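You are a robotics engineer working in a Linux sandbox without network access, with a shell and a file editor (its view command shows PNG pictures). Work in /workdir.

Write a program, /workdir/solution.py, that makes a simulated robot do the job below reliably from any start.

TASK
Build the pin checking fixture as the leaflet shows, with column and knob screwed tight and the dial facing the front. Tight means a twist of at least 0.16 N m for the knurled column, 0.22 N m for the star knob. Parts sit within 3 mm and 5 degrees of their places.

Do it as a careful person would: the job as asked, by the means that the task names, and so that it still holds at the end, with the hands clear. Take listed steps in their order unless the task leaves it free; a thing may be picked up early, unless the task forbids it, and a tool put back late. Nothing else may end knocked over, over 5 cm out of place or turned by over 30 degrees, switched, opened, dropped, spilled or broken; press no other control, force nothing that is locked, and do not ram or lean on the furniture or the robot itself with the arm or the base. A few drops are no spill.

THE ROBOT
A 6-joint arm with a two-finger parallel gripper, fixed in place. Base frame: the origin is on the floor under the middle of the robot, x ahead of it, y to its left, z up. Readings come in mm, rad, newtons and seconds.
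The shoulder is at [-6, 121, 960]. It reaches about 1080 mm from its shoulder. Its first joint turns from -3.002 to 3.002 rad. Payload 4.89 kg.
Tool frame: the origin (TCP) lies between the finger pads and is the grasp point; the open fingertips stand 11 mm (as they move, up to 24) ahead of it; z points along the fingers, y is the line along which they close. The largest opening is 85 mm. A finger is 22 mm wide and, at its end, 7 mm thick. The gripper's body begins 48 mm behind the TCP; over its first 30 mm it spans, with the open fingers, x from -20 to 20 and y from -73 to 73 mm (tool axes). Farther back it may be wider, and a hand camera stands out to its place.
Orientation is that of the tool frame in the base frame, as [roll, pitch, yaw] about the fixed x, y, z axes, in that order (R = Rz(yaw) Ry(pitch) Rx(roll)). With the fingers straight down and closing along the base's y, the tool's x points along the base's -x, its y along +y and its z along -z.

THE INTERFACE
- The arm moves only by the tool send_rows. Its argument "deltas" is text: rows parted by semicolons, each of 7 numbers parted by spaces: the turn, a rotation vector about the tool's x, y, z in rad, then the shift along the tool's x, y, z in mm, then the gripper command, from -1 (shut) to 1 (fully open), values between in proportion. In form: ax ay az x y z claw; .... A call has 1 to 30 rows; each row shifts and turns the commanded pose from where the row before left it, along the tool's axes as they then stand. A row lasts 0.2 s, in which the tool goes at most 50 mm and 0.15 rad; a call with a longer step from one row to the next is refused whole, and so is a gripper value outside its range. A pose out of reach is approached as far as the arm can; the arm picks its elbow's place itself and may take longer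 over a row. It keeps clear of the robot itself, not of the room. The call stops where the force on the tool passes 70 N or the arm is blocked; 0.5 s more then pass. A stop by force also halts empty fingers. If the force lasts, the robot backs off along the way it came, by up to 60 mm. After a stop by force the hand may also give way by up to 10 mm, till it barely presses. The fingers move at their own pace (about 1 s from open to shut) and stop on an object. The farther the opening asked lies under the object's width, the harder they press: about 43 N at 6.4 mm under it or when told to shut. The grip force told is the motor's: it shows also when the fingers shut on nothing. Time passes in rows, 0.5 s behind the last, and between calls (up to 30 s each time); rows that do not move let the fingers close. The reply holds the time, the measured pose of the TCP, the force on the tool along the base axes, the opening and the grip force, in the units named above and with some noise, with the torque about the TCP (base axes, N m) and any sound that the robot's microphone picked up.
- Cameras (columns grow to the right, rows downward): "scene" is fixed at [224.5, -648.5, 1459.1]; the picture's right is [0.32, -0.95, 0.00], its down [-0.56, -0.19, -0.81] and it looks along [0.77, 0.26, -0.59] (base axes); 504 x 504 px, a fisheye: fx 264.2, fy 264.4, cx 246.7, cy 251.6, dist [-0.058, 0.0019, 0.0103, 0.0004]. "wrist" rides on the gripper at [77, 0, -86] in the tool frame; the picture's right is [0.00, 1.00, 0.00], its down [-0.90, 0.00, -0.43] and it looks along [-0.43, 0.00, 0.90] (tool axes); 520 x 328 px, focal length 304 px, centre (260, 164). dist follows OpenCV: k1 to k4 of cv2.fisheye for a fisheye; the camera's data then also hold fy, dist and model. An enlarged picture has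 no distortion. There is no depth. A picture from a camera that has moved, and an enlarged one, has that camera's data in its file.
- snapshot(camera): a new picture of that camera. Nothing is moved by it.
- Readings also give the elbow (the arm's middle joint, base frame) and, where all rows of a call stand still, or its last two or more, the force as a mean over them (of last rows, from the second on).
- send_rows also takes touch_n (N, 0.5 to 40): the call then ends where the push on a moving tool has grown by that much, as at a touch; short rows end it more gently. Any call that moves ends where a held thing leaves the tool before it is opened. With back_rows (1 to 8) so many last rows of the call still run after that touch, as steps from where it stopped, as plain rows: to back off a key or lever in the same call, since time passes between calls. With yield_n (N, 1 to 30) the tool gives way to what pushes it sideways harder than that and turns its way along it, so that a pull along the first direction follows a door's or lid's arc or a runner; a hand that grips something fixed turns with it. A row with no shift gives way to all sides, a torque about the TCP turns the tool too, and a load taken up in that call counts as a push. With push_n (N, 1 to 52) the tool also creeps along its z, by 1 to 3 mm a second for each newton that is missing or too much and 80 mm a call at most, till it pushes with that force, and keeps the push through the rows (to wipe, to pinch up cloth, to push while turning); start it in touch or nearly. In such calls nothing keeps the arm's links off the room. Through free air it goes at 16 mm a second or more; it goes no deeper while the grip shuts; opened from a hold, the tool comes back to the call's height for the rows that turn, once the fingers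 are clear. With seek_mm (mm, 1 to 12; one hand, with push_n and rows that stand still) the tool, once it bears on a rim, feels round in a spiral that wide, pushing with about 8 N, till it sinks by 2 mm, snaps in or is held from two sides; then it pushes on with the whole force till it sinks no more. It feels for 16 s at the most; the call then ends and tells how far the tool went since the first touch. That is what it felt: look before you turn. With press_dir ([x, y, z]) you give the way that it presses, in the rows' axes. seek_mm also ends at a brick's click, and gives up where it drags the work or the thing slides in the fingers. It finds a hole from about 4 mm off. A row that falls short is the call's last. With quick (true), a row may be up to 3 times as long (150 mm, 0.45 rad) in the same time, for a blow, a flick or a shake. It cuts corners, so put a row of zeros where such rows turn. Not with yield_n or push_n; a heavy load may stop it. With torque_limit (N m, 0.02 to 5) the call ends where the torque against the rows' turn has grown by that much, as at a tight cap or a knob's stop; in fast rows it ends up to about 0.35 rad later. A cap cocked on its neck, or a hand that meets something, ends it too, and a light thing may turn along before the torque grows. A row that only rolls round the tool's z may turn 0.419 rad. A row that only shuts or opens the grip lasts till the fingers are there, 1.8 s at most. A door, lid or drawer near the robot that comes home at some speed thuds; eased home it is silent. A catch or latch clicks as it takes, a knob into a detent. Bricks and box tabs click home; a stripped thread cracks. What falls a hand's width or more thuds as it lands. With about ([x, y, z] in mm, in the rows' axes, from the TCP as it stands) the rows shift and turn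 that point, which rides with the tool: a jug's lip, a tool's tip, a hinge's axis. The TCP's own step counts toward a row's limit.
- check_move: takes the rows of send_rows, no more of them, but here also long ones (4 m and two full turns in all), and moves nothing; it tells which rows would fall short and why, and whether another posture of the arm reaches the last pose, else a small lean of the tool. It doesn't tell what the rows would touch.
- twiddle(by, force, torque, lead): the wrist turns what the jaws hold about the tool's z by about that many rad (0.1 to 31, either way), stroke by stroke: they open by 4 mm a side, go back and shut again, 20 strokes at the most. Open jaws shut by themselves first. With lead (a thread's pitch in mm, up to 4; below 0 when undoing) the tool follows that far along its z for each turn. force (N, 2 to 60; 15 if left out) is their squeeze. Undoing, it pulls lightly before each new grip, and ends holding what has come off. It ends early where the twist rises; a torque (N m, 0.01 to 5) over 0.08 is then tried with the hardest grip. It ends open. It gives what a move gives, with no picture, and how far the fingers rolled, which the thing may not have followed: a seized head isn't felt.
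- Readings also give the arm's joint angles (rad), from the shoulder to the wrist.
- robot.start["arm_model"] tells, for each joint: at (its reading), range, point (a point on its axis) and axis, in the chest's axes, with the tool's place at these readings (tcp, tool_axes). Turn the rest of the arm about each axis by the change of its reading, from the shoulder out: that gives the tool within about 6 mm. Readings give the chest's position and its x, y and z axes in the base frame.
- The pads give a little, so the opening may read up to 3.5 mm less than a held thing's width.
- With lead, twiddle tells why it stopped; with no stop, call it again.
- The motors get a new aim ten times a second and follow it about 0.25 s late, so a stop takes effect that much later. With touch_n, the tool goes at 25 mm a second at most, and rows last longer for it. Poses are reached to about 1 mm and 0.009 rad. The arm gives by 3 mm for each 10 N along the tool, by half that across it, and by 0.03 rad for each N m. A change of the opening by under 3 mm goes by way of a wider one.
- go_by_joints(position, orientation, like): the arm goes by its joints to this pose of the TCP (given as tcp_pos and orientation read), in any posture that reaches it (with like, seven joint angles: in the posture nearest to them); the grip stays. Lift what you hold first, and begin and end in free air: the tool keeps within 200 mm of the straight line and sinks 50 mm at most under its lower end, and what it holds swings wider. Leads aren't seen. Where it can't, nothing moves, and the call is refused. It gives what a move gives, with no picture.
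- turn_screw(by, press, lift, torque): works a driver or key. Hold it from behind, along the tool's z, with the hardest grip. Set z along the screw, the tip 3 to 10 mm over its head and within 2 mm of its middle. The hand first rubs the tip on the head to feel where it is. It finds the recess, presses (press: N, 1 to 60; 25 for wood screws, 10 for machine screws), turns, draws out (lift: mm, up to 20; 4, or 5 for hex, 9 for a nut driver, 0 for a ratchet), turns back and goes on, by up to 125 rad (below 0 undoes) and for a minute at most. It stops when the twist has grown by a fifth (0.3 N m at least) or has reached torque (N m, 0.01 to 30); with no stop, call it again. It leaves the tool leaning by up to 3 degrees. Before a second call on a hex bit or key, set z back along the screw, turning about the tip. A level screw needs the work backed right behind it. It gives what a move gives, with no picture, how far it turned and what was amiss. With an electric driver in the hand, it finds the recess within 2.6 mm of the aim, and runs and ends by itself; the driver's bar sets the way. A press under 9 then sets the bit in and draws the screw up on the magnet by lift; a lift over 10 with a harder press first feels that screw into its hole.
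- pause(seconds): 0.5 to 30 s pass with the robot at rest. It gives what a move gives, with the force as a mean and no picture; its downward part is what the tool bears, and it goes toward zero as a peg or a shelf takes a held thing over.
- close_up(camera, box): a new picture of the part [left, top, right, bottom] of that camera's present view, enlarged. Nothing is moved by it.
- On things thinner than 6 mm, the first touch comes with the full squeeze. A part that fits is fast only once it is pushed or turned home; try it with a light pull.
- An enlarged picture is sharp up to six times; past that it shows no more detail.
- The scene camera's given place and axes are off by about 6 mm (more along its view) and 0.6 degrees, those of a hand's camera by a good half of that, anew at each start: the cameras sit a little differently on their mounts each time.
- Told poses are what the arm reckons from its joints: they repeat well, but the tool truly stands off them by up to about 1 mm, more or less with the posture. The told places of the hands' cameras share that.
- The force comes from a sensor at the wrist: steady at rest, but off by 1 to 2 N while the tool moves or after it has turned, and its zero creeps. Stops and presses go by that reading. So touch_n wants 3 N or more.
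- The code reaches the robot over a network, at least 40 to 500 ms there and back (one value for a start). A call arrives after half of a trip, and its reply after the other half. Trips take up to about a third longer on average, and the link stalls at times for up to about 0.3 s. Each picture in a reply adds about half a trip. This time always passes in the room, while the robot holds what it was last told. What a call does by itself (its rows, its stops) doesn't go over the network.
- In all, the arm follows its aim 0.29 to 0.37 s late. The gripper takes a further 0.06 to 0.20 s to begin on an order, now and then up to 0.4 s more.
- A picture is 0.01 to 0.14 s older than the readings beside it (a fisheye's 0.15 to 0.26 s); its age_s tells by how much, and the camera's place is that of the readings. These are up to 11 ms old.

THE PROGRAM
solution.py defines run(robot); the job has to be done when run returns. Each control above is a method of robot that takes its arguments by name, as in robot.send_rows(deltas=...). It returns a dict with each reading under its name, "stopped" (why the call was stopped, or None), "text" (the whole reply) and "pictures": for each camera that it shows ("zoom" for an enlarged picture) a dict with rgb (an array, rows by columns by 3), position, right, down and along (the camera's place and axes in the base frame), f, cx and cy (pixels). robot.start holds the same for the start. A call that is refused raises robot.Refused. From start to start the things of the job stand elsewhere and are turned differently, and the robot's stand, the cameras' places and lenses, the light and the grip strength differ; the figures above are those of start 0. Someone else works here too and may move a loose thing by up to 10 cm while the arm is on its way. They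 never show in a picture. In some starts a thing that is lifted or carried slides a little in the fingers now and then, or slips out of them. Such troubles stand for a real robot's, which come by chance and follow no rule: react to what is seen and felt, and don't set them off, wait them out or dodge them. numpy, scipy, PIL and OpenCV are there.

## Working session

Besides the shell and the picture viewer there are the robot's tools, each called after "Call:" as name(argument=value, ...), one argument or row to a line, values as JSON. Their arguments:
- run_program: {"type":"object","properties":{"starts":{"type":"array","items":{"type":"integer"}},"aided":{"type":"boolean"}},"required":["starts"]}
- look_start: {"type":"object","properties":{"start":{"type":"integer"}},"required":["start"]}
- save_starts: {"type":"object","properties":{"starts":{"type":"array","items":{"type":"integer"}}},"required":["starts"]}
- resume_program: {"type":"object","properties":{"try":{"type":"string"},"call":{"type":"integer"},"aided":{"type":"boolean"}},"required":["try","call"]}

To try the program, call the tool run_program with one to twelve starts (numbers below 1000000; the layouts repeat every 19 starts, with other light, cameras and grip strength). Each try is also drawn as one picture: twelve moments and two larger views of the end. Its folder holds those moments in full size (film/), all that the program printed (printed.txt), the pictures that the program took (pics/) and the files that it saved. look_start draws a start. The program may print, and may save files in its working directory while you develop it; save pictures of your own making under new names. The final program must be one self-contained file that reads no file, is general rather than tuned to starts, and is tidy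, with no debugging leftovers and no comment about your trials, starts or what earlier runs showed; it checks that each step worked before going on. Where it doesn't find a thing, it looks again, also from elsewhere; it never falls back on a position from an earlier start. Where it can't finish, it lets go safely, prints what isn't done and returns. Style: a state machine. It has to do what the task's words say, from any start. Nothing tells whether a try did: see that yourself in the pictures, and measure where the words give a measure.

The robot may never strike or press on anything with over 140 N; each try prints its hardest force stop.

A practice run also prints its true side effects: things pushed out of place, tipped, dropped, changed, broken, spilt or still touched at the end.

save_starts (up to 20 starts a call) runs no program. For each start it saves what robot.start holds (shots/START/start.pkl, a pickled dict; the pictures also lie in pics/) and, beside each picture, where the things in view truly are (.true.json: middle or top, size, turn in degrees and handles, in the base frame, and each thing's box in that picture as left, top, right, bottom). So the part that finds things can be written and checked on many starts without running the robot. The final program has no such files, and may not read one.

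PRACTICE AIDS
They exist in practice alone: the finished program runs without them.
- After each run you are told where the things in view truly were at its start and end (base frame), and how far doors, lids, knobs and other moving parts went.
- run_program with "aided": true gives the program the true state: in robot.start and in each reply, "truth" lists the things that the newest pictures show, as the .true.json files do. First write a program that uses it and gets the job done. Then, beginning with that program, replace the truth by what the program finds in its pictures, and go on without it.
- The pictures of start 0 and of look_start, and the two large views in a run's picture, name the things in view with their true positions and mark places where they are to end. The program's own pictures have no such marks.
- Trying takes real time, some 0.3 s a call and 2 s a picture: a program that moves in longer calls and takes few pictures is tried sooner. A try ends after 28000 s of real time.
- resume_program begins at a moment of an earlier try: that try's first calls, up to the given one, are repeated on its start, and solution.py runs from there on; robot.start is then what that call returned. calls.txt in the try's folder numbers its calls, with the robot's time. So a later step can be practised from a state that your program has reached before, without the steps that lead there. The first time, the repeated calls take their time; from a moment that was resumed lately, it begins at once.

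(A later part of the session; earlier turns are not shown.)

```bash
cd /workdir; ls; wc -l src/*.py; cat build.sh
```

```text
build.sh
colours.py
dbg1.py
dbg10.py
dbg11.py
dbg12.py
dbg2.py
dbg3.py
dbg4.py
dbg5.py
dbg6.py
dbg7.py
dbg8.py
dbg9.py
dev.py
dev_fit.py
exp1.py
exp2.py
grip_ov.py
measure.py
mkstate.py
mont.py
motion_dev.py
ortho.py
pics
pv.py
replay.py
resume.py
runs
shots
show_truth.py
solution.py
src
st.py
start0
t_find.py
t_leaf.py
t_plan.py
t_survey.py
tr.sh
tri.py
tru.py
ts.sh
z_dev.py
  153 src/a_geom.py
  176 src/b_kinds.py
  356 src/c_vision.py
  286 src/d_world.py
  135 src/e_arm.py
  216 src/f_plan.py
  434 src/g_job.py
 1756 total
#!/bin/bash
# ./build.sh [dev]
cd /workdir
if [ "$1" = dev ]; then cat src/[a-y]_*.py z_dev.py > solution.py; else cat src/[a-y]_*.py | grep -v 'self\.trace(' > solution.py; fi
python -c "import ast;ast.parse(open('solution.py').read())"
```

```bash
cd /workdir; cat src/a_geom.py src/b_kinds.py
```

```text
import collections
import functools
import itertools
import math
from dataclasses import dataclass, field

import cv2
import numpy as np
from scipy.optimize import least_squares
from scipy.spatial import ConvexHull
from scipy.spatial.transform import Rotation

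BENCH = 740.0
UP = np.array([0.0, 0.0, 1.0])
DEGREE = math.pi / 180
QUARTER = math.pi / 2


# ---------------------------------------------------------------- poses and shapes (mm, rad)

def shift(x=0.0, y=0.0, z=0.0):
    pose = np.eye(4)
    pose[:3, 3] = x, y, z
    return pose


def turn(x=0.0, y=0.0, z=0.0):
    """The pose that turns by a rotation vector."""
    pose = np.eye(4)
    pose[:3, :3] = cv2.Rodrigues(np.array([x, y, z], float))[0]
    return pose


def inverse(pose):
    result = np.eye(4)
    result[:3, :3] = pose[:3, :3].T
    result[:3, 3] = -pose[:3, :3].T @ pose[:3, 3]
    return result


def apply(pose, points):
    return np.asarray(points, float) @ pose[:3, :3].T + pose[:3, 3]


def turn_vector(pose):
    return Rotation.from_matrix(pose[:3, :3]).as_rotvec()


def blend(old, new, weight):
    """A weighted mean of two estimates of a pose; the new one alone if they don't agree."""
    change = inverse(old) @ new
    if norm(change[:3, 3]) > 1.3 or norm(turn_vector(change)) > 0.7 * DEGREE:
        return new
    return old @ shift(*change[:3, 3] * weight) @ turn(*turn_vector(change) * weight)


def heading(pose):
    return math.atan2(pose[1, 0], pose[0, 0])


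def wrap(angle):
    return (angle + math.pi) % (2 * math.pi) - math.pi


def norm(vector):
    return float(np.linalg.norm(vector))


def angle_between(a, b):
    return math.acos(np.clip(np.dot(a, b) / norm(a) / norm(b), -1, 1))


def all_round(count):
    return [wrap(2 * math.pi * k / count) for k in range(count)]


def circle(radius, x=0.0, y=0.0, z=0.0):
    angles = np.array(all_round(32))
    return np.c_[x + radius * np.cos(angles), y + radius * np.sin(angles), np.full(len(angles), float(z))]


def rectangle(width, depth, x=0.0, y=0.0, z=0.0):
    return np.array([[x + i * width / 2, y + j * depth / 2, z] for i, j in ((-1, -1), (1, -1), (1, 1), (-1, 1))])


def box(width, depth, bottom, top, x=0.0, y=0.0):
    return np.vstack([rectangle(width, depth, x, y, bottom), rectangle(width, depth, x, y, top)])


def prism(width, profile):
    """A convex (y, z) profile drawn out along x."""
    return np.array([[x, y, z] for x in (-width / 2, width / 2) for y, z in profile], float)


def cylinder(radius, bottom, top, chamfers=(0, 0), x=0.0, y=0.0):
    rings = {(radius - chamfers[0], bottom), (radius, bottom + chamfers[0]),
             (radius, top - chamfers[1]), (radius - chamfers[1], top)}
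    return np.vstack([circle(r, x, y, z) for r, z in sorted(rings)])


def skin(piece, spacing):
    """Points about `spacing` apart on the surface of a convex piece."""
    points = [piece]
    for a, b, c in piece[ConvexHull(piece).simplices]:
        steps = math.ceil(max(norm(a - b), norm(b - c), norm(c - a)) / spacing * 1.5)
        i, j = np.triu_indices(steps + 1)
        points.append(a + np.outer(i / steps, b - a) + np.outer((steps - j) / steps, c - a))
    points = np.vstack(points)
    return points[np.unique(np.round(points / spacing), axis=0, return_index=True)[1]]


class Shape:
    """A union of convex pieces. `loops` are (points, normal) of rims and borders that show on its faces;
    `studs` are pieces whose outline shows against the others."""

    def __init__(self, pieces, loops=(), studs=()):
        self.groups = [list(pieces)] + [[stud] for stud in studs]
        self.pieces = list(pieces) + list(studs)
        self.loops = list(loops)
        self.points = np.vstack(self.pieces)
        self.low, self.high = self.points.min(0), self.points.max(0)
        self.middle = (self.low + self.high) / 2
        self.radius = np.linalg.norm(self.points - self.middle, axis=1).max()

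    def planes(self):
        return [np.unique(ConvexHull(piece).equations.round(4), axis=0) for piece in self.pieces]

    def cloud(self):
        return np.vstack([skin(piece, np.clip(np.ptp(piece, axis=0).prod() ** (1 / 3) / 6, 3, 10)) for piece in self.pieces])

    def distance(self, points):
        """A lower bound of each point's distance from the shape; below zero inside."""
        return np.min([(points @ p[:, :3].T + p[:, 3]).max(1) for p in self.planes], axis=0)

    def gap(self, points, enough):
        """The least distance of the points from the shape, or `enough` if it is more than that."""
        near = ((points > self.low - enough) & (points < self.high + enough)).all(1)
        return min(enough, self.distance(points[near]).min()) if near.any() else enough

    def covers(self, points, eye, margin):
        """Which points the shape, grown by the margin, hides from the eye."""
        rays = eye - points
        rays /= np.linalg.norm(rays, axis=1, keepdims=True)
        near = np.linalg.norm(np.cross(self.middle - points, rays), axis=1) < self.radius + margin
        hidden = np.zeros(len(points), bool)
        for planes in self.planes if near.any() else ():
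            slope = rays[near] @ planes[:, :3].T + 1e-9
            crossing = (margin - points[near] @ planes[:, :3].T - planes[:, 3]) / slope
            enters = np.where(slope < 0, crossing, 1.5).max(1)
            hidden[near] |= enters < np.where(slope > 0, crossing, np.inf).min(1)
        return hidden


# ---------------------------------------------------------------- the things of the job

@dataclass
class Grip:
    """A way to hold a part. In each of its frames, y is the closing line and z the usual way in."""
    frames: list
    width: float
    depth: float            # how far the fingertips usually pass a frame's origin
    patch: np.ndarray       # (x, z) points of a frame at which a pad can bear on the part


@dataclass(eq=False)
class Kind:
    shape: Shape
    paint: str
    painted: list = None    # the pieces that bear the paint, if not all
    sides: int = 1          # how often it looks the same in a turn about its z; 0 if it is round
    rests: list = field(default_factory=lambda: [np.eye(4)])   # poses on a flat top, the usual one first
    doubles: list = ()      # turns after which it looks nearly the same
    grips: list = ()
    entry: float = 0.0      # the way from its first touch at the fixture to its seat
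    torque: float = 0.0     # N m that it must be screwed to
    lean: float = 20.0      # degrees by which the hand may lean while fitting it


DOWN = turn(y=math.pi)
LAID = turn(x=-QUARTER)


def on_top(*loops):
    return [(loop, UP) for loop in loops]


def resting(shape, attitude):
    return shift(z=-apply(attitude, shape.points)[:, 2].min()) @ attitude


def side_grip(bottom, top, tips, width, headings=all_round(24), breadth=0.0):
    """A grip from above on upright faces that run from bottom to top, with the fingertips at height `tips`."""
    middle = (max(bottom, tips) + min(top, tips + 24)) / 2
    patch = np.array(list(itertools.product(np.linspace(-breadth / 2, breadth / 2, 9 if breadth else 1),
                                            np.linspace(middle - top, middle - bottom, 33))))
    return Grip([shift(z=middle) @ turn(z=angle) @ DOWN for angle in headings], width, middle - tips, patch)


def loose_part(shape, paint, grips, attitudes, **more):
    return Kind(shape, paint, rests=[resting(shape, a) for a in attitudes], grips=grips, **more)


def make_kinds():
    upright, flipped = np.eye(4), turn(x=math.pi)
    along, across = (0, math.pi), (QUARTER, -QUARTER)

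    def toppled(degrees):
        return turn(x=-degrees * DEGREE)

    base = Shape([box(147, 141, 0, 8), box(150, 144, 8, 24)],
                 on_top(circle(6.2, 0, 52, 24), circle(4.25, -32.5, -38, 24), rectangle(150, 0, 0, -12, 24),
                        rectangle(150, 144, z=24),
                        rectangle(13.2, 37, 17, -38, 24), rectangle(13.2, 37, -17, -38, 24)),
                 [cylinder(4, 24, 38, (0, 1), y=20)])
    block = Shape([box(220, 60, 0, 26), box(66, 60, 26, 54, 77)],
                  on_top(circle(4.5, 76, 0, 54), circle(6.5, 10, 0, 26), circle(4.5, -35, 0, 26)))
    cradle = Shape([box(70, 50, 0, 5.5), box(8, 36, 5.5, 20, 18), box(8, 36, 5.5, 20, -18)])
    leaflet = Shape([prism(420, [(-96, 0), (96, 0), (40, 265)])])
    vee = Shape([prism(12, [(0, 0), (s * 18, 0), (s * 18, 26), (s * 7.2, 26), (0, 18.8)]) for s in (-1, 1)])
    stop = Shape([cylinder(4, 0, 12.5, (0.8, 0)), cylinder(7.5, 12.5, 49, (0.5, 1.1))])
    pin = Shape([cylinder(6, -24, 24, (0.8, 0.8))])
    column = Shape([cylinder(13, 0, 30), cylinder(7, 30, 69, (0, 3)), cylinder(4, 69, 86, (0, 1))])
    rod = Shape([cylinder(6, 0, 85, (1, 1))])
    sleeve = Shape([cylinder(12, 0, 20, (0.5, 0.5))])
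    arm = Shape([box(27.8, 116.8, 0, 13.8)],
                on_top(circle(6.2, 0, -45, 13.8), circle(7.2, 0, 13.2, 13.8), circle(6.4, 0, 45.3, 13.8)))
    washer = Shape([cylinder(13, 0, 9, (0.4, 0.4))])
    knob = Shape([cylinder(11, 0, 11), cylinder(16.4, 11, 25, (0, 2.6))]
                 + [cylinder(6, 11, 25, (0, 2.6), 13.7 * math.cos(a), 13.7 * math.sin(a)) for a in all_round(6)])
    bush = Shape([cylinder(6, 0, 12, (0.8, 0)), cylinder(10, 12, 22, (0.5, 0.5))])

    facing = turn(x=QUARTER)
    face = apply(facing, cylinder(25.3, 9.9, 10))
    dial = Shape([apply(facing, cylinder(26, -10, 5)), apply(facing, cylinder(28, 5, 10, (0, 0.5))),
                  cylinder(6, -31.5, -25), cylinder(4, -54.5, -25, (1.5, 0)), cylinder(2, -77, -54, (1.2, 0)),
                  cylinder(4, 25, 36.5, (0, 0.5))], [(apply(facing, circle(25.3, z=10)), np.array([0, -1, 0]))])
    by_bezel = Grip([facing @ shift(z=7.5) @ turn(z=angle) @ DOWN for angle in all_round(24)], 56, 12,
                    np.c_[np.zeros(11), np.linspace(-2.5, 2.5, 11)])
    by_middle = Grip([turn(z=angle) @ turn(y=QUARTER) for angle in all_round(24)], 12, 5,
                     np.c_[np.linspace(-12, 12, 25), np.zeros(25)])

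    return {
        'base': Kind(base, 'slate', [box(150, 84, 8, 24, y=30)]),
        'block': Kind(block, 'wood'),
        'cradle': Kind(cradle, 'wood', sides=2),
        'leaflet': Kind(leaflet, 'white'),
        'vee': loose_part(vee, 'dark', [side_grip(0, 22, 11, 12, across, 30), side_grip(0, 26, 11, 36, along, 10)],
                          [upright, turn(y=QUARTER), LAID, flipped], entry=6, sides=2),
        'stop': loose_part(stop, 'yellow', [side_grip(13, 48, 35, 15)], [upright, LAID, flipped], entry=12.5,
                           painted=stop.pieces[1:], sides=0),
        'pin': loose_part(pin, 'steel', [by_middle], [LAID], entry=3, sides=0),
        'column': loose_part(column, 'steel', [side_grip(0, 30, 17, 26), side_grip(31, 66, 36, 14)],
                             [upright, toppled(96)], entry=14, torque=0.16, lean=1, sides=0),
        'rod': loose_part(rod, 'steel', [side_grip(1, 84, 56, 12)], [upright, LAID], entry=16, sides=0),
        'sleeve': loose_part(sleeve, 'red', [side_grip(0.5, 19.5, 4, 24)], [upright, LAID], entry=56, sides=0),
        'arm': loose_part(arm, 'blue', [side_grip(0, 14, 2.5, 28, across, 40)], [upright, turn(y=QUARTER)], entry=36,
                          doubles=[turn(z=math.pi)]),
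        'washer': loose_part(washer, 'dark', [side_grip(0.5, 8.5, 1.5, 26)], [upright, LAID], entry=22, sides=0),
        'knob': loose_part(knob, 'dark', [side_grip(11, 22.5, 10, 35.5, all_round(6), 14)],
                           [upright, toppled(60), flipped], entry=13, torque=0.22, lean=1, sides=6),
        'bush': loose_part(bush, 'yellow', [side_grip(12.5, 21.5, 13.5, 20)], [upright, toppled(70), flipped],
                           entry=12, sides=0),
        'dial': loose_part(dial, 'white', [by_bezel], [LAID, facing], entry=45.5, lean=50, painted=[face]),
    }


KINDS = make_kinds()


@dataclass(eq=False)
class Thing:
    name: str
    kind: Kind
    seat: np.ndarray = None     # where it belongs, in the frame of the fixture's base
    host: 'Thing' = None        # the part that takes it there, if that has some play of its own
    mouth: tuple = None         # the point of the host at which it goes on or in
    carrier: object = None      # what it rides on: a holder, the base or the arm; None on the bench
    place: np.ndarray = None    # its pose on the carrier; None while that isn't known
    last_rest: np.ndarray = None    # its pose before it was picked up or went missing
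    last_seen: np.ndarray = None    # the point at which it went missing
    false_leads: list = field(default_factory=list)    # points at which a close look didn't find it

    @property
    def pose(self):
        if self.carrier is None:
            return self.place
        return None if self.carrier.pose is None else self.carrier.pose @ self.place

    @pose.setter
    def pose(self, pose):
        self.place = pose if self.carrier is None else inverse(self.carrier.pose) @ pose

    def put(self, pose, carrier=None):
        if self.pose is not None and (self.carrier is None or isinstance(self.carrier, Thing)):
            self.last_rest = self.pose
        self.carrier = carrier
        self.pose = pose

    def lose(self):
        self.last_seen = self.middle
        self.put(None)

    @property
    def body(self):
        return self.kind.shape, self.pose

    @property
    def middle(self):
        return apply(self.pose, self.kind.shape.middle)


def finger_reach(width):
    """How far the fingertips stand ahead of the TCP at an opening."""
    return math.sqrt(57.5 ** 2 - (width / 2 - 5.5) ** 2) - 33


@functools.lru_cache(maxsize=None)
def hand(width):
    """The gripper at a whole number of mm of opening, in the tool frame: its fingers, their links and its body."""
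    y, z = width / 2, finger_reach(width)
    fingers, links = [], []
    for s in (-1, 1):
        fingers += [box(22, 7.5, z - 38, z, y=s * (y + 3.75)), box(16, 14.5, z - 34, z - 6, y=s * (y + 7.25))]
        links += [prism(28, [(s * y, z - 33), (s * (y + 15), z - 31), (s * (y + 33), z - 40), (s * y, z - 50)]),
                  prism(40, [(s * y, z - 42), (s * (y + 33), z - 42), (s * 70, z - 90), (s * 66, -95), (s * 8, -80)])]
    body = [box(40, 60, -80, -48), cylinder(40, -200, -78), box(22, 24, -120, -76, -47), box(38, 28, -116, -76, 83)]
    return Shape(fingers), Shape(links), Shape(body)
```

```bash
cd /workdir; cat src/c_vision.py
```

```text
# ---------------------------------------------------------------- seeing

class Camera:
    """What has been learnt of the wrist camera: how it truly sits on its mount, and how it shows the bench."""

    def __init__(self, picture, tool):
        self.correction = np.eye(4)
        self.bench_tint = None
        told = shift(*picture['position'])
        told[:3, :3] = Rotation.from_matrix(np.c_[picture['right'], picture['down'], picture['along']]).as_matrix()
        self.mount = inverse(tool) @ told
        self.plain = View(self, picture, tool, OPEN)

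    def box_round(self, points, tool):
        """The part of the plain picture, in the same proportions, that holds the points."""
        local = apply(inverse(tool @ self.mount @ self.correction), points)
        pixels = self.plain.centre + self.plain.focal * local[:, :2] / np.maximum(local[:, 2:], 1)
        size = self.plain.size
        low, high = np.clip(pixels.min(0), 0, size), np.clip(pixels.max(0), 0, size)
        half = size / 2 * np.clip(((high - low + 24) / size).max(), 0.2, 1)
        middle = np.clip((low + high) / 2, half, size - half)
        return [*(middle - half).tolist(), *(middle + half).tolist()]

    def learn_tint(self, views):
        """The bench's tint is the commonest one among bright, warm pixels."""
        tints = np.vstack([view.tints[::4, ::4].reshape(-1, 3) for view in views])
        tints = tints[(tints[:, 1] > 0.1) & (tints[:, 1] < 0.34) & (tints[:, 2] > 4.5), :2]
        centre = np.median(tints, axis=0)
        for reach in (0.06, 0.04, 0.03):
            centre = tints[np.linalg.norm(tints - centre, axis=1) < reach].mean(0)
        self.bench_tint = centre


PAINTS = {   # from log red/green, log green/blue and log brightness, each less the bench's
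    'bare': lambda a, b, v: (abs(a) < 0.045) & (b > -0.06) & (b < 0.085) & (v > -0.6),
    'slate': lambda a, b, v: (a < -0.115) & (a > -0.32) & (b > -0.36) & (v > -1.3),
    'wood': lambda a, b, v: (a > 0.06) & (b > 0.05) & (b < 0.62) & (a < b + 0.15),
    'white': lambda a, b, v: (b < -0.08) & (a > -0.14) & (v > -0.05),
    'steel': lambda a, b, v: (b < -0.05) & (a > -0.14) & (b > -0.3),
    'yellow': lambda a, b, v: b > 0.42 + np.maximum(a - 0.15, 0),
    'red': lambda a, b, v: (a > 0.25) & (a > b + 0.2),
    'blue': lambda a, b, v: (b < -0.38) & (a < -0.2),
    'dark': lambda a, b, v: (v < -0.75) & (abs(a + 0.06) < 0.16) & (abs(b + 0.13) < 0.2),
}


class View:
    """A picture of the wrist camera, taken at a pose of the tool and an opening of the fingers."""

    def __init__(self, camera, picture, tool, opening):
        self.camera, self.tool = camera, tool
        self.hand = [(shape, tool) for shape in hand(round(opening))[:2]]
        self.image = cv2.GaussianBlur(picture['rgb'].astype(np.float32), (0, 0), 0.7)
        self.size = np.array(self.image.shape[1::-1])
        self.focal = picture['f']
        self.centre = np.array([picture['cx'], picture['cy']]) - 0.5

    @property
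    def pose(self):
        return self.tool @ self.camera.mount @ self.camera.correction

    @property
    def eye(self):
        return self.pose[:3, 3]

    def tints(self):
        smooth = cv2.GaussianBlur(self.image, (0, 0), 0.8) + 8
        red, green, blue = np.log(smooth).transpose(2, 0, 1)
        return np.dstack([red - green, green - blue, np.log(smooth.mean(2))])

    def paints(self):
        a, b = (self.tints[..., :2] - self.camera.bench_tint).transpose(2, 0, 1)
        brightness = self.tints[..., 2]
        bench = (abs(a) < 0.03) & (abs(b) < 0.04)
        level = np.percentile(brightness[bench], 60) if bench.mean() > 0.03 else np.percentile(brightness, 90)
        return {name: test(a, b, brightness - level) for name, test in PAINTS.items()}

    def project(self, points):
        local = apply(inverse(self.pose), points)
        return self.centre + self.focal * local[..., :2] / np.maximum(local[..., 2:], 1)

    def at_height(self, pixels, height):
        """Where the pixels' rays meet a level plane."""
        slopes = (np.asarray(pixels, float) - self.centre) / self.focal
        rays = np.concatenate([slopes, np.ones_like(slopes[..., :1])], -1) @ self.pose[:3, :3].T
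        return self.eye + rays * (height - self.eye[2]) / np.minimum(rays[..., 2:], -1e-3)

    def shows(self, pixels, border=3):
        return ((pixels > border) & (pixels < self.size - 1 - border)).all(-1)

    def painted(self, paint, pixels):
        columns, rows = np.moveaxis(np.clip(np.round(pixels), 0, self.size - 1).astype(int), -1, 0)
        return self.paints[paint][rows, columns]

    def hides(self, points, bodies):
        """Which points lie behind the hand or behind one of the bodies."""
        hidden = np.zeros(len(points), bool)
        for margin, group in ((0.6, self.hand), (0.2, bodies)):
            for shape, pose in group:
                local = inverse(pose)
                hidden |= shape.covers(apply(local, points), apply(local, self.eye), margin)
        return hidden

    def silhouette(self, pieces, pose):
        mask = np.zeros(self.image.shape[:2], np.uint8)
        for piece in pieces:
            corners = cv2.convexHull(np.clip(self.project(apply(pose, piece)), -9999, 9999).astype(np.float32))
            cv2.fillConvexPoly(mask, np.round(corners * 8).astype(np.int32), 1, shift=3)
        return mask.view(bool)


def pace(corners, pixels, step):
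    """Points every few pixels along a closed line, with the line's normals in the picture."""
    sides = np.roll(pixels, -1, 0) - pixels
    lengths = np.maximum(np.hypot(*sides.T), 1e-6)
    marks = np.r_[0, np.cumsum(lengths)]
    places = np.arange(step / 2, marks[-1], max(step, marks[-1] / 2000))
    i = np.searchsorted(marks, places) - 1
    share = ((places - marks[i]) / lengths[i])[:, None]
    return corners[i] + share * (np.roll(corners, -1, 0) - corners)[i], sides[i, ::-1] * [1, -1] / lengths[i, None]


def outline(pieces, pose, view, step):
    """Points on the outline of a union of pieces, with outward normals in the picture."""
    hulls = []
    for piece in pieces:
        corners = apply(pose, piece)
        pixels = view.project(corners)
        order = cv2.convexHull(pixels.astype(np.float32), returnPoints=False)[:, 0]
        hulls.append((corners[order], pixels[order]))
    found = []
    for k, hull in enumerate(hulls):
        points, normals = pace(*hull, step)
        beside = view.project(points) + normals
        free = np.ones(len(points), bool)
        for _, pixels in hulls[:k] + hulls[k + 1:]:
            outward = (np.roll(pixels, -1, 0) - pixels)[:, ::-1] * [1, -1]
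            free &= (beside @ outward.T > (pixels * outward).sum(1)).any(1)
        found.append((points[free], normals[free]))
    return [np.vstack(column) for column in zip(*found)]


class Edges:
    """The edges that a body should show in a view, and the picture's contrast across each of them."""

    def __init__(self, view, body, others, reach):
        shape, pose = body
        self.scale = view.focal / norm(apply(pose, shape.middle) - view.eye)
        self.reach = float(np.clip(math.ceil(reach * self.scale), 3, 90))
        step = np.clip(shape.radius * self.scale / 25, 2, 6)
        found = [outline(group, pose, view, step) for group in shape.groups]
        for points, normal in shape.loops:
            corners = apply(pose, points)
            if angle_between(view.eye - corners.mean(0), pose[:3, :3] @ normal) < 70 * DEGREE:
                points, normals = pace(corners, view.project(corners), step)
                open_to_view = ~shape.covers(apply(inverse(pose), points), apply(inverse(pose), view.eye), -0.1)
                found.append((points[open_to_view], normals[open_to_view]))
        points, normals = (np.vstack(column) for column in zip(*found))
        seen = view.shows(view.project(points))
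        seen[seen] = ~view.hides(points[seen], others)
        self.view, self.share_seen = view, seen.mean() if len(seen) else 0.0
        self.points, self.normals = points[seen], normals[seen]
        self.offsets = np.arange(-self.reach, self.reach + 0.1, 0.5)

    def contrast(self):
        offsets = np.arange(-self.reach - 1, self.reach + 1.1, 0.5)
        lines = self.view.project(self.points)[:, None] + offsets[:, None] * self.normals[:, None]
        tangents = self.normals[:, None, ::-1] * [1, -1]
        colours = sum(cv2.remap(self.view.image, (lines + k * tangents).astype(np.float32), None, cv2.INTER_LINEAR,
                                borderMode=cv2.BORDER_REPLICATE) for k in (-1.2, 0, 1.2)) / 3
        return np.linalg.norm(colours[:, 4:] - colours[:, :-4], axis=2) / 2

    def peaks(self):
        """The strength, from 0 to 1, of each crest of the contrast; 0 beside the crests."""
        c = self.contrast
        crest = np.pad((c[:, 1:-1] >= c[:, 2:]) & (c[:, 1:-1] > c[:, :-2]), ((0, 0), (1, 1)))
        return crest * np.clip((c - 2) / (c + 3), 0, 1)

    def nearest(self):
        """For each point, the offset in pixels of its likeliest edge, and that edge's strength."""
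        k = (self.peaks * np.exp(-(self.offsets / self.reach) ** 2)).argmax(1).clip(1, len(self.offsets) - 2)
        rows = np.arange(len(k))
        before, peak, after = (self.contrast[rows, k + i] for i in (-1, 0, 1))
        vertex = 0.25 * (before - after) / np.minimum(before - 2 * peak + after, -1e-3)
        return self.offsets[k] + vertex.clip(-0.5, 0.5), self.peaks[rows, k]

    def slopes(self, frame):
        """Pixels across each edge for small shifts along, and turns about, the axes of a frame."""
        camera = self.view.pose
        local = apply(inverse(camera), self.points)
        pull = np.c_[self.normals, -(self.normals * local[:, :2]).sum(1) / local[:, 2]] * self.view.focal / local[:, 2:]
        pull = pull @ camera[:3, :3].T @ frame[:3, :3]
        return np.c_[pull, np.cross(apply(inverse(frame), self.points), pull)]


def edges_of(bodies, views, others, reach):
    edges = [Edges(view, body, list(others) + [b for b in bodies if b is not body], reach)
             for view in views for body in bodies
             if view.shows(view.project(apply(body[1], body[0].middle)), -body[0].radius * view.focal / 150)]
    return [e for e in edges if len(e.points) > 4]


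def robust_step(slopes, edges, spread, so_far):
    """The change of the unknowns that best brings the edges onto those of the picture."""
    offsets, strength = (np.concatenate(column) for column in zip(*(e.nearest() for e in edges)))
    step = np.zeros(len(spread))
    for tolerance in (2, 1.3, 0.9, 0.7):
        weights = strength / (1 + ((slopes @ step - offsets) / tolerance) ** 2) / 8
        stiffness = slopes.T @ (slopes * weights[:, None]) + np.diag(spread ** -2.0)
        step = np.linalg.solve(stiffness, slopes.T @ (weights * offsets) - so_far / spread ** 2)
    return step


def best_jump(slopes, edges, spread):
    """The change, out of a grid over the spread, that brings most edges near an edge of the picture."""
    reach = np.abs(slopes).mean(0) * spread
    counts = np.ceil(reach / 0.7) * (reach > 0.3)
    while np.prod(2 * counts + 1) > 3000:
        counts[counts.argmax()] -= 1
    jumps = np.stack(np.meshgrid(*(np.linspace(-s, s, int(2 * n + 1)) * (n > 0) for s, n in zip(spread, counts))), -1)
    jumps = jumps.reshape(-1, len(spread))
    blur = max(1.0, (reach / np.maximum(counts, 1)).max())
    score, first = np.zeros(len(jumps)), 0
    for e in edges:
        size = 2 * round(blur) + 1
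        strength = cv2.blur(cv2.dilate(e.peaks.astype(np.float32), np.ones((1, size))), (size, 1))
        places = np.round((jumps @ slopes[first:first + len(strength)].T + e.reach) * 2).astype(int)
        score += strength[np.arange(len(strength)), places.clip(0, len(e.offsets) - 1)].sum(1)
        first += len(strength)
    return jumps[(score * (1 - 0.02 * ((jumps / spread) ** 2).sum(1))).argmax()]


@dataclass
class Match:
    pose: np.ndarray
    support: float = 0.0    # the share of its visible edges that the pictures bear out
    seen: float = 0.0       # the largest share of its edges that any of the pictures could show


def support(bodies, views, others):
    edges = edges_of(bodies, views, others, 0)
    if not edges:
        return 0.0, 0.0
    hits = [(abs(offset) < max(1.3, 0.35 * e.scale)) * np.minimum(strength / 0.4, 1)
            for e in edges for offset, strength in [e.nearest()]]
    return float(np.concatenate(hits).mean()), max(e.share_seen for e in edges)


def match(shape, pose, views, others, spread, frame=None, riders=()):
    """Fits a shape to the edges in the views. `spread` bounds the search: shifts along and turns about the axes
    of `frame` (level axes at the shape's middle, if none is given). `riders` are bodies that move with it."""
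    frame = shift(*apply(pose, shape.middle)) if frame is None else frame
    spread = np.maximum(np.array(spread, float), 1e-5)
    lever = np.r_[np.ones(3), np.full(3, shape.radius)]
    change = np.zeros(6)

    def moved():
        motion = frame @ shift(*change[:3]) @ turn(*change[3:]) @ inverse(frame)
        return [(s, motion @ p) for s, p in [(shape, pose), *riders]]

    for share in (1, 0.35, 0, 0, 0):
        edges = edges_of(moved(), views, others, max(norm(spread * lever) * share, 0.6))
        if not edges:
            return Match(pose)
        slopes = np.vstack([e.slopes(frame) for e in edges])
        change += best_jump(slopes, edges, spread * share) if share else robust_step(slopes, edges, spread, change)
    return Match(moved()[0][1], *support(moved(), views, others))


def level(distance, degrees=0.0, height=0.0):
    """The spread of a thing that stays level."""
    return distance, distance, height, 0, 0, degrees * DEGREE


def calibrate(camera, thing, views):
    """Finds how the camera truly sits, and with it the thing's pose, from views of it from all round:
    roughly from where each view alone puts the thing, then finely from all edges."""
    spread = np.array([5, 5, 0.05, 0.001, 0.001, 0.05] + [3] * 3 + [0.006] * 3)
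    shape, pose, correction = *thing.body, camera.correction
    marks = [view.project(apply(match(shape, pose, [view], [], level(20, 3, 4)).pose, shape.pieces[0])) for view in views]

    def misses(change):
        thing.pose = pose @ shift(*change[:3]) @ turn(*change[3:6])
        camera.correction = correction @ shift(*change[6:9]) @ turn(*change[9:])
        pixels = [view.project(apply(thing.pose, shape.pieces[0])) for view in views]
        return np.r_[np.subtract(pixels, marks).ravel() / 3, change / spread]

    change = least_squares(misses, np.zeros(12), x_scale=spread, loss='soft_l1').x
    for reach in (3, 2, 1.5, 1, 0, 0):
        misses(change)
        edges = edges_of([thing.body], views, [], reach)
        slopes = np.vstack([np.c_[e.slopes(thing.pose), -e.slopes(e.view.pose)] for e in edges])
        change += robust_step(slopes, edges, spread, change)
    misses(change)
    return support([thing.body], views, [])[0]


def paint_share(kind, pose, views, others):
    """The share of a kind's outline that has its paint just inside."""
    inside = []
    for view in views:
        points, normals = outline(kind.painted or kind.shape.pieces, pose, view, 3)
        pixels = view.project(points) - normals * max(2.5, 1.5 * view.focal / norm(pose[:3, 3] - view.eye))
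        seen = view.shows(pixels)
        seen[seen] = ~view.hides(points[seen], others)
        inside += list(view.painted(kind.paint, pixels[seen]))
    return float(np.mean(inside)) if inside else 0.0


def blobs(view, paint, others):
    """Masks of the patches of a paint. Steel mirrors the bench, so any sharp detail may be steel; but
    only where no known body explains it."""
    mask = view.paints[paint].copy()
    if paint == 'steel':
        mask |= cv2.morphologyEx(view.tints[..., 2], cv2.MORPH_GRADIENT, np.ones((3, 3))) > 0.16
    if paint in ('steel', 'dark', 'white'):
        for shape, pose in view.hand:
            mask &= ~cv2.dilate(view.silhouette(shape.pieces, pose).view(np.uint8), np.ones((7, 7))).view(bool)
    if paint == 'steel':
        for shape, pose in others:
            mask &= ~cv2.dilate(view.silhouette(shape.pieces, pose).view(np.uint8), np.ones((7, 7))).view(bool)
    mask = cv2.morphologyEx(mask.view(np.uint8), cv2.MORPH_OPEN, np.ones((2, 2)))
    mask = cv2.morphologyEx(mask, cv2.MORPH_CLOSE, np.ones((9, 9) if paint == 'steel' else (3, 3)))
    for contour in cv2.findContours(mask, cv2.RETR_EXTERNAL, cv2.CHAIN_APPROX_SIMPLE)[0]:
        if cv2.contourArea(contour) > 25:
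            yield cv2.drawContours(np.zeros_like(mask), [contour], 0, 1, -1).view(bool)


def guesses(kind, rest, height, view, blob):
    """The poses of a kind, resting at a height, that best cover a blob; with how well each does."""
    pieces = kind.painted or kind.shape.pieces
    corners = apply(rest, np.vstack(pieces))
    middle = (corners.min(0) + corners.max(0)) / 2
    target = np.argwhere(blob).mean(0)[::-1]
    standing = abs(rest[2, 2]) > 0.99
    count = 1 if standing and kind.sides == 0 else 36 // (kind.sides if standing else 1)
    area, found = blob.sum(), []
    for k in range(count):
        attitude = turn(z=k * 10 * DEGREE)
        pose = shift(*view.at_height(target, height + middle[2])) @ attitude @ shift(*-middle) @ rest
        mask = view.silhouette(pieces, pose)
        covered = np.count_nonzero(mask)
        if not 0.2 < area / max(covered, 1) < 3:
            if k > 1 and not found:
                break
            continue
        overlap = np.count_nonzero(mask & blob) / np.count_nonzero(mask | blob)
        whole = view.silhouette(kind.shape.pieces, pose) if kind.painted else mask
        found.append((overlap - 2 * view.paints['bare'][whole].mean() * bool(kind.painted), overlap, pose))
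    return [(overlap, pose) for _, overlap, pose in sorted(found, key=lambda f: -f[0])[:4] if overlap > 0.25]
```

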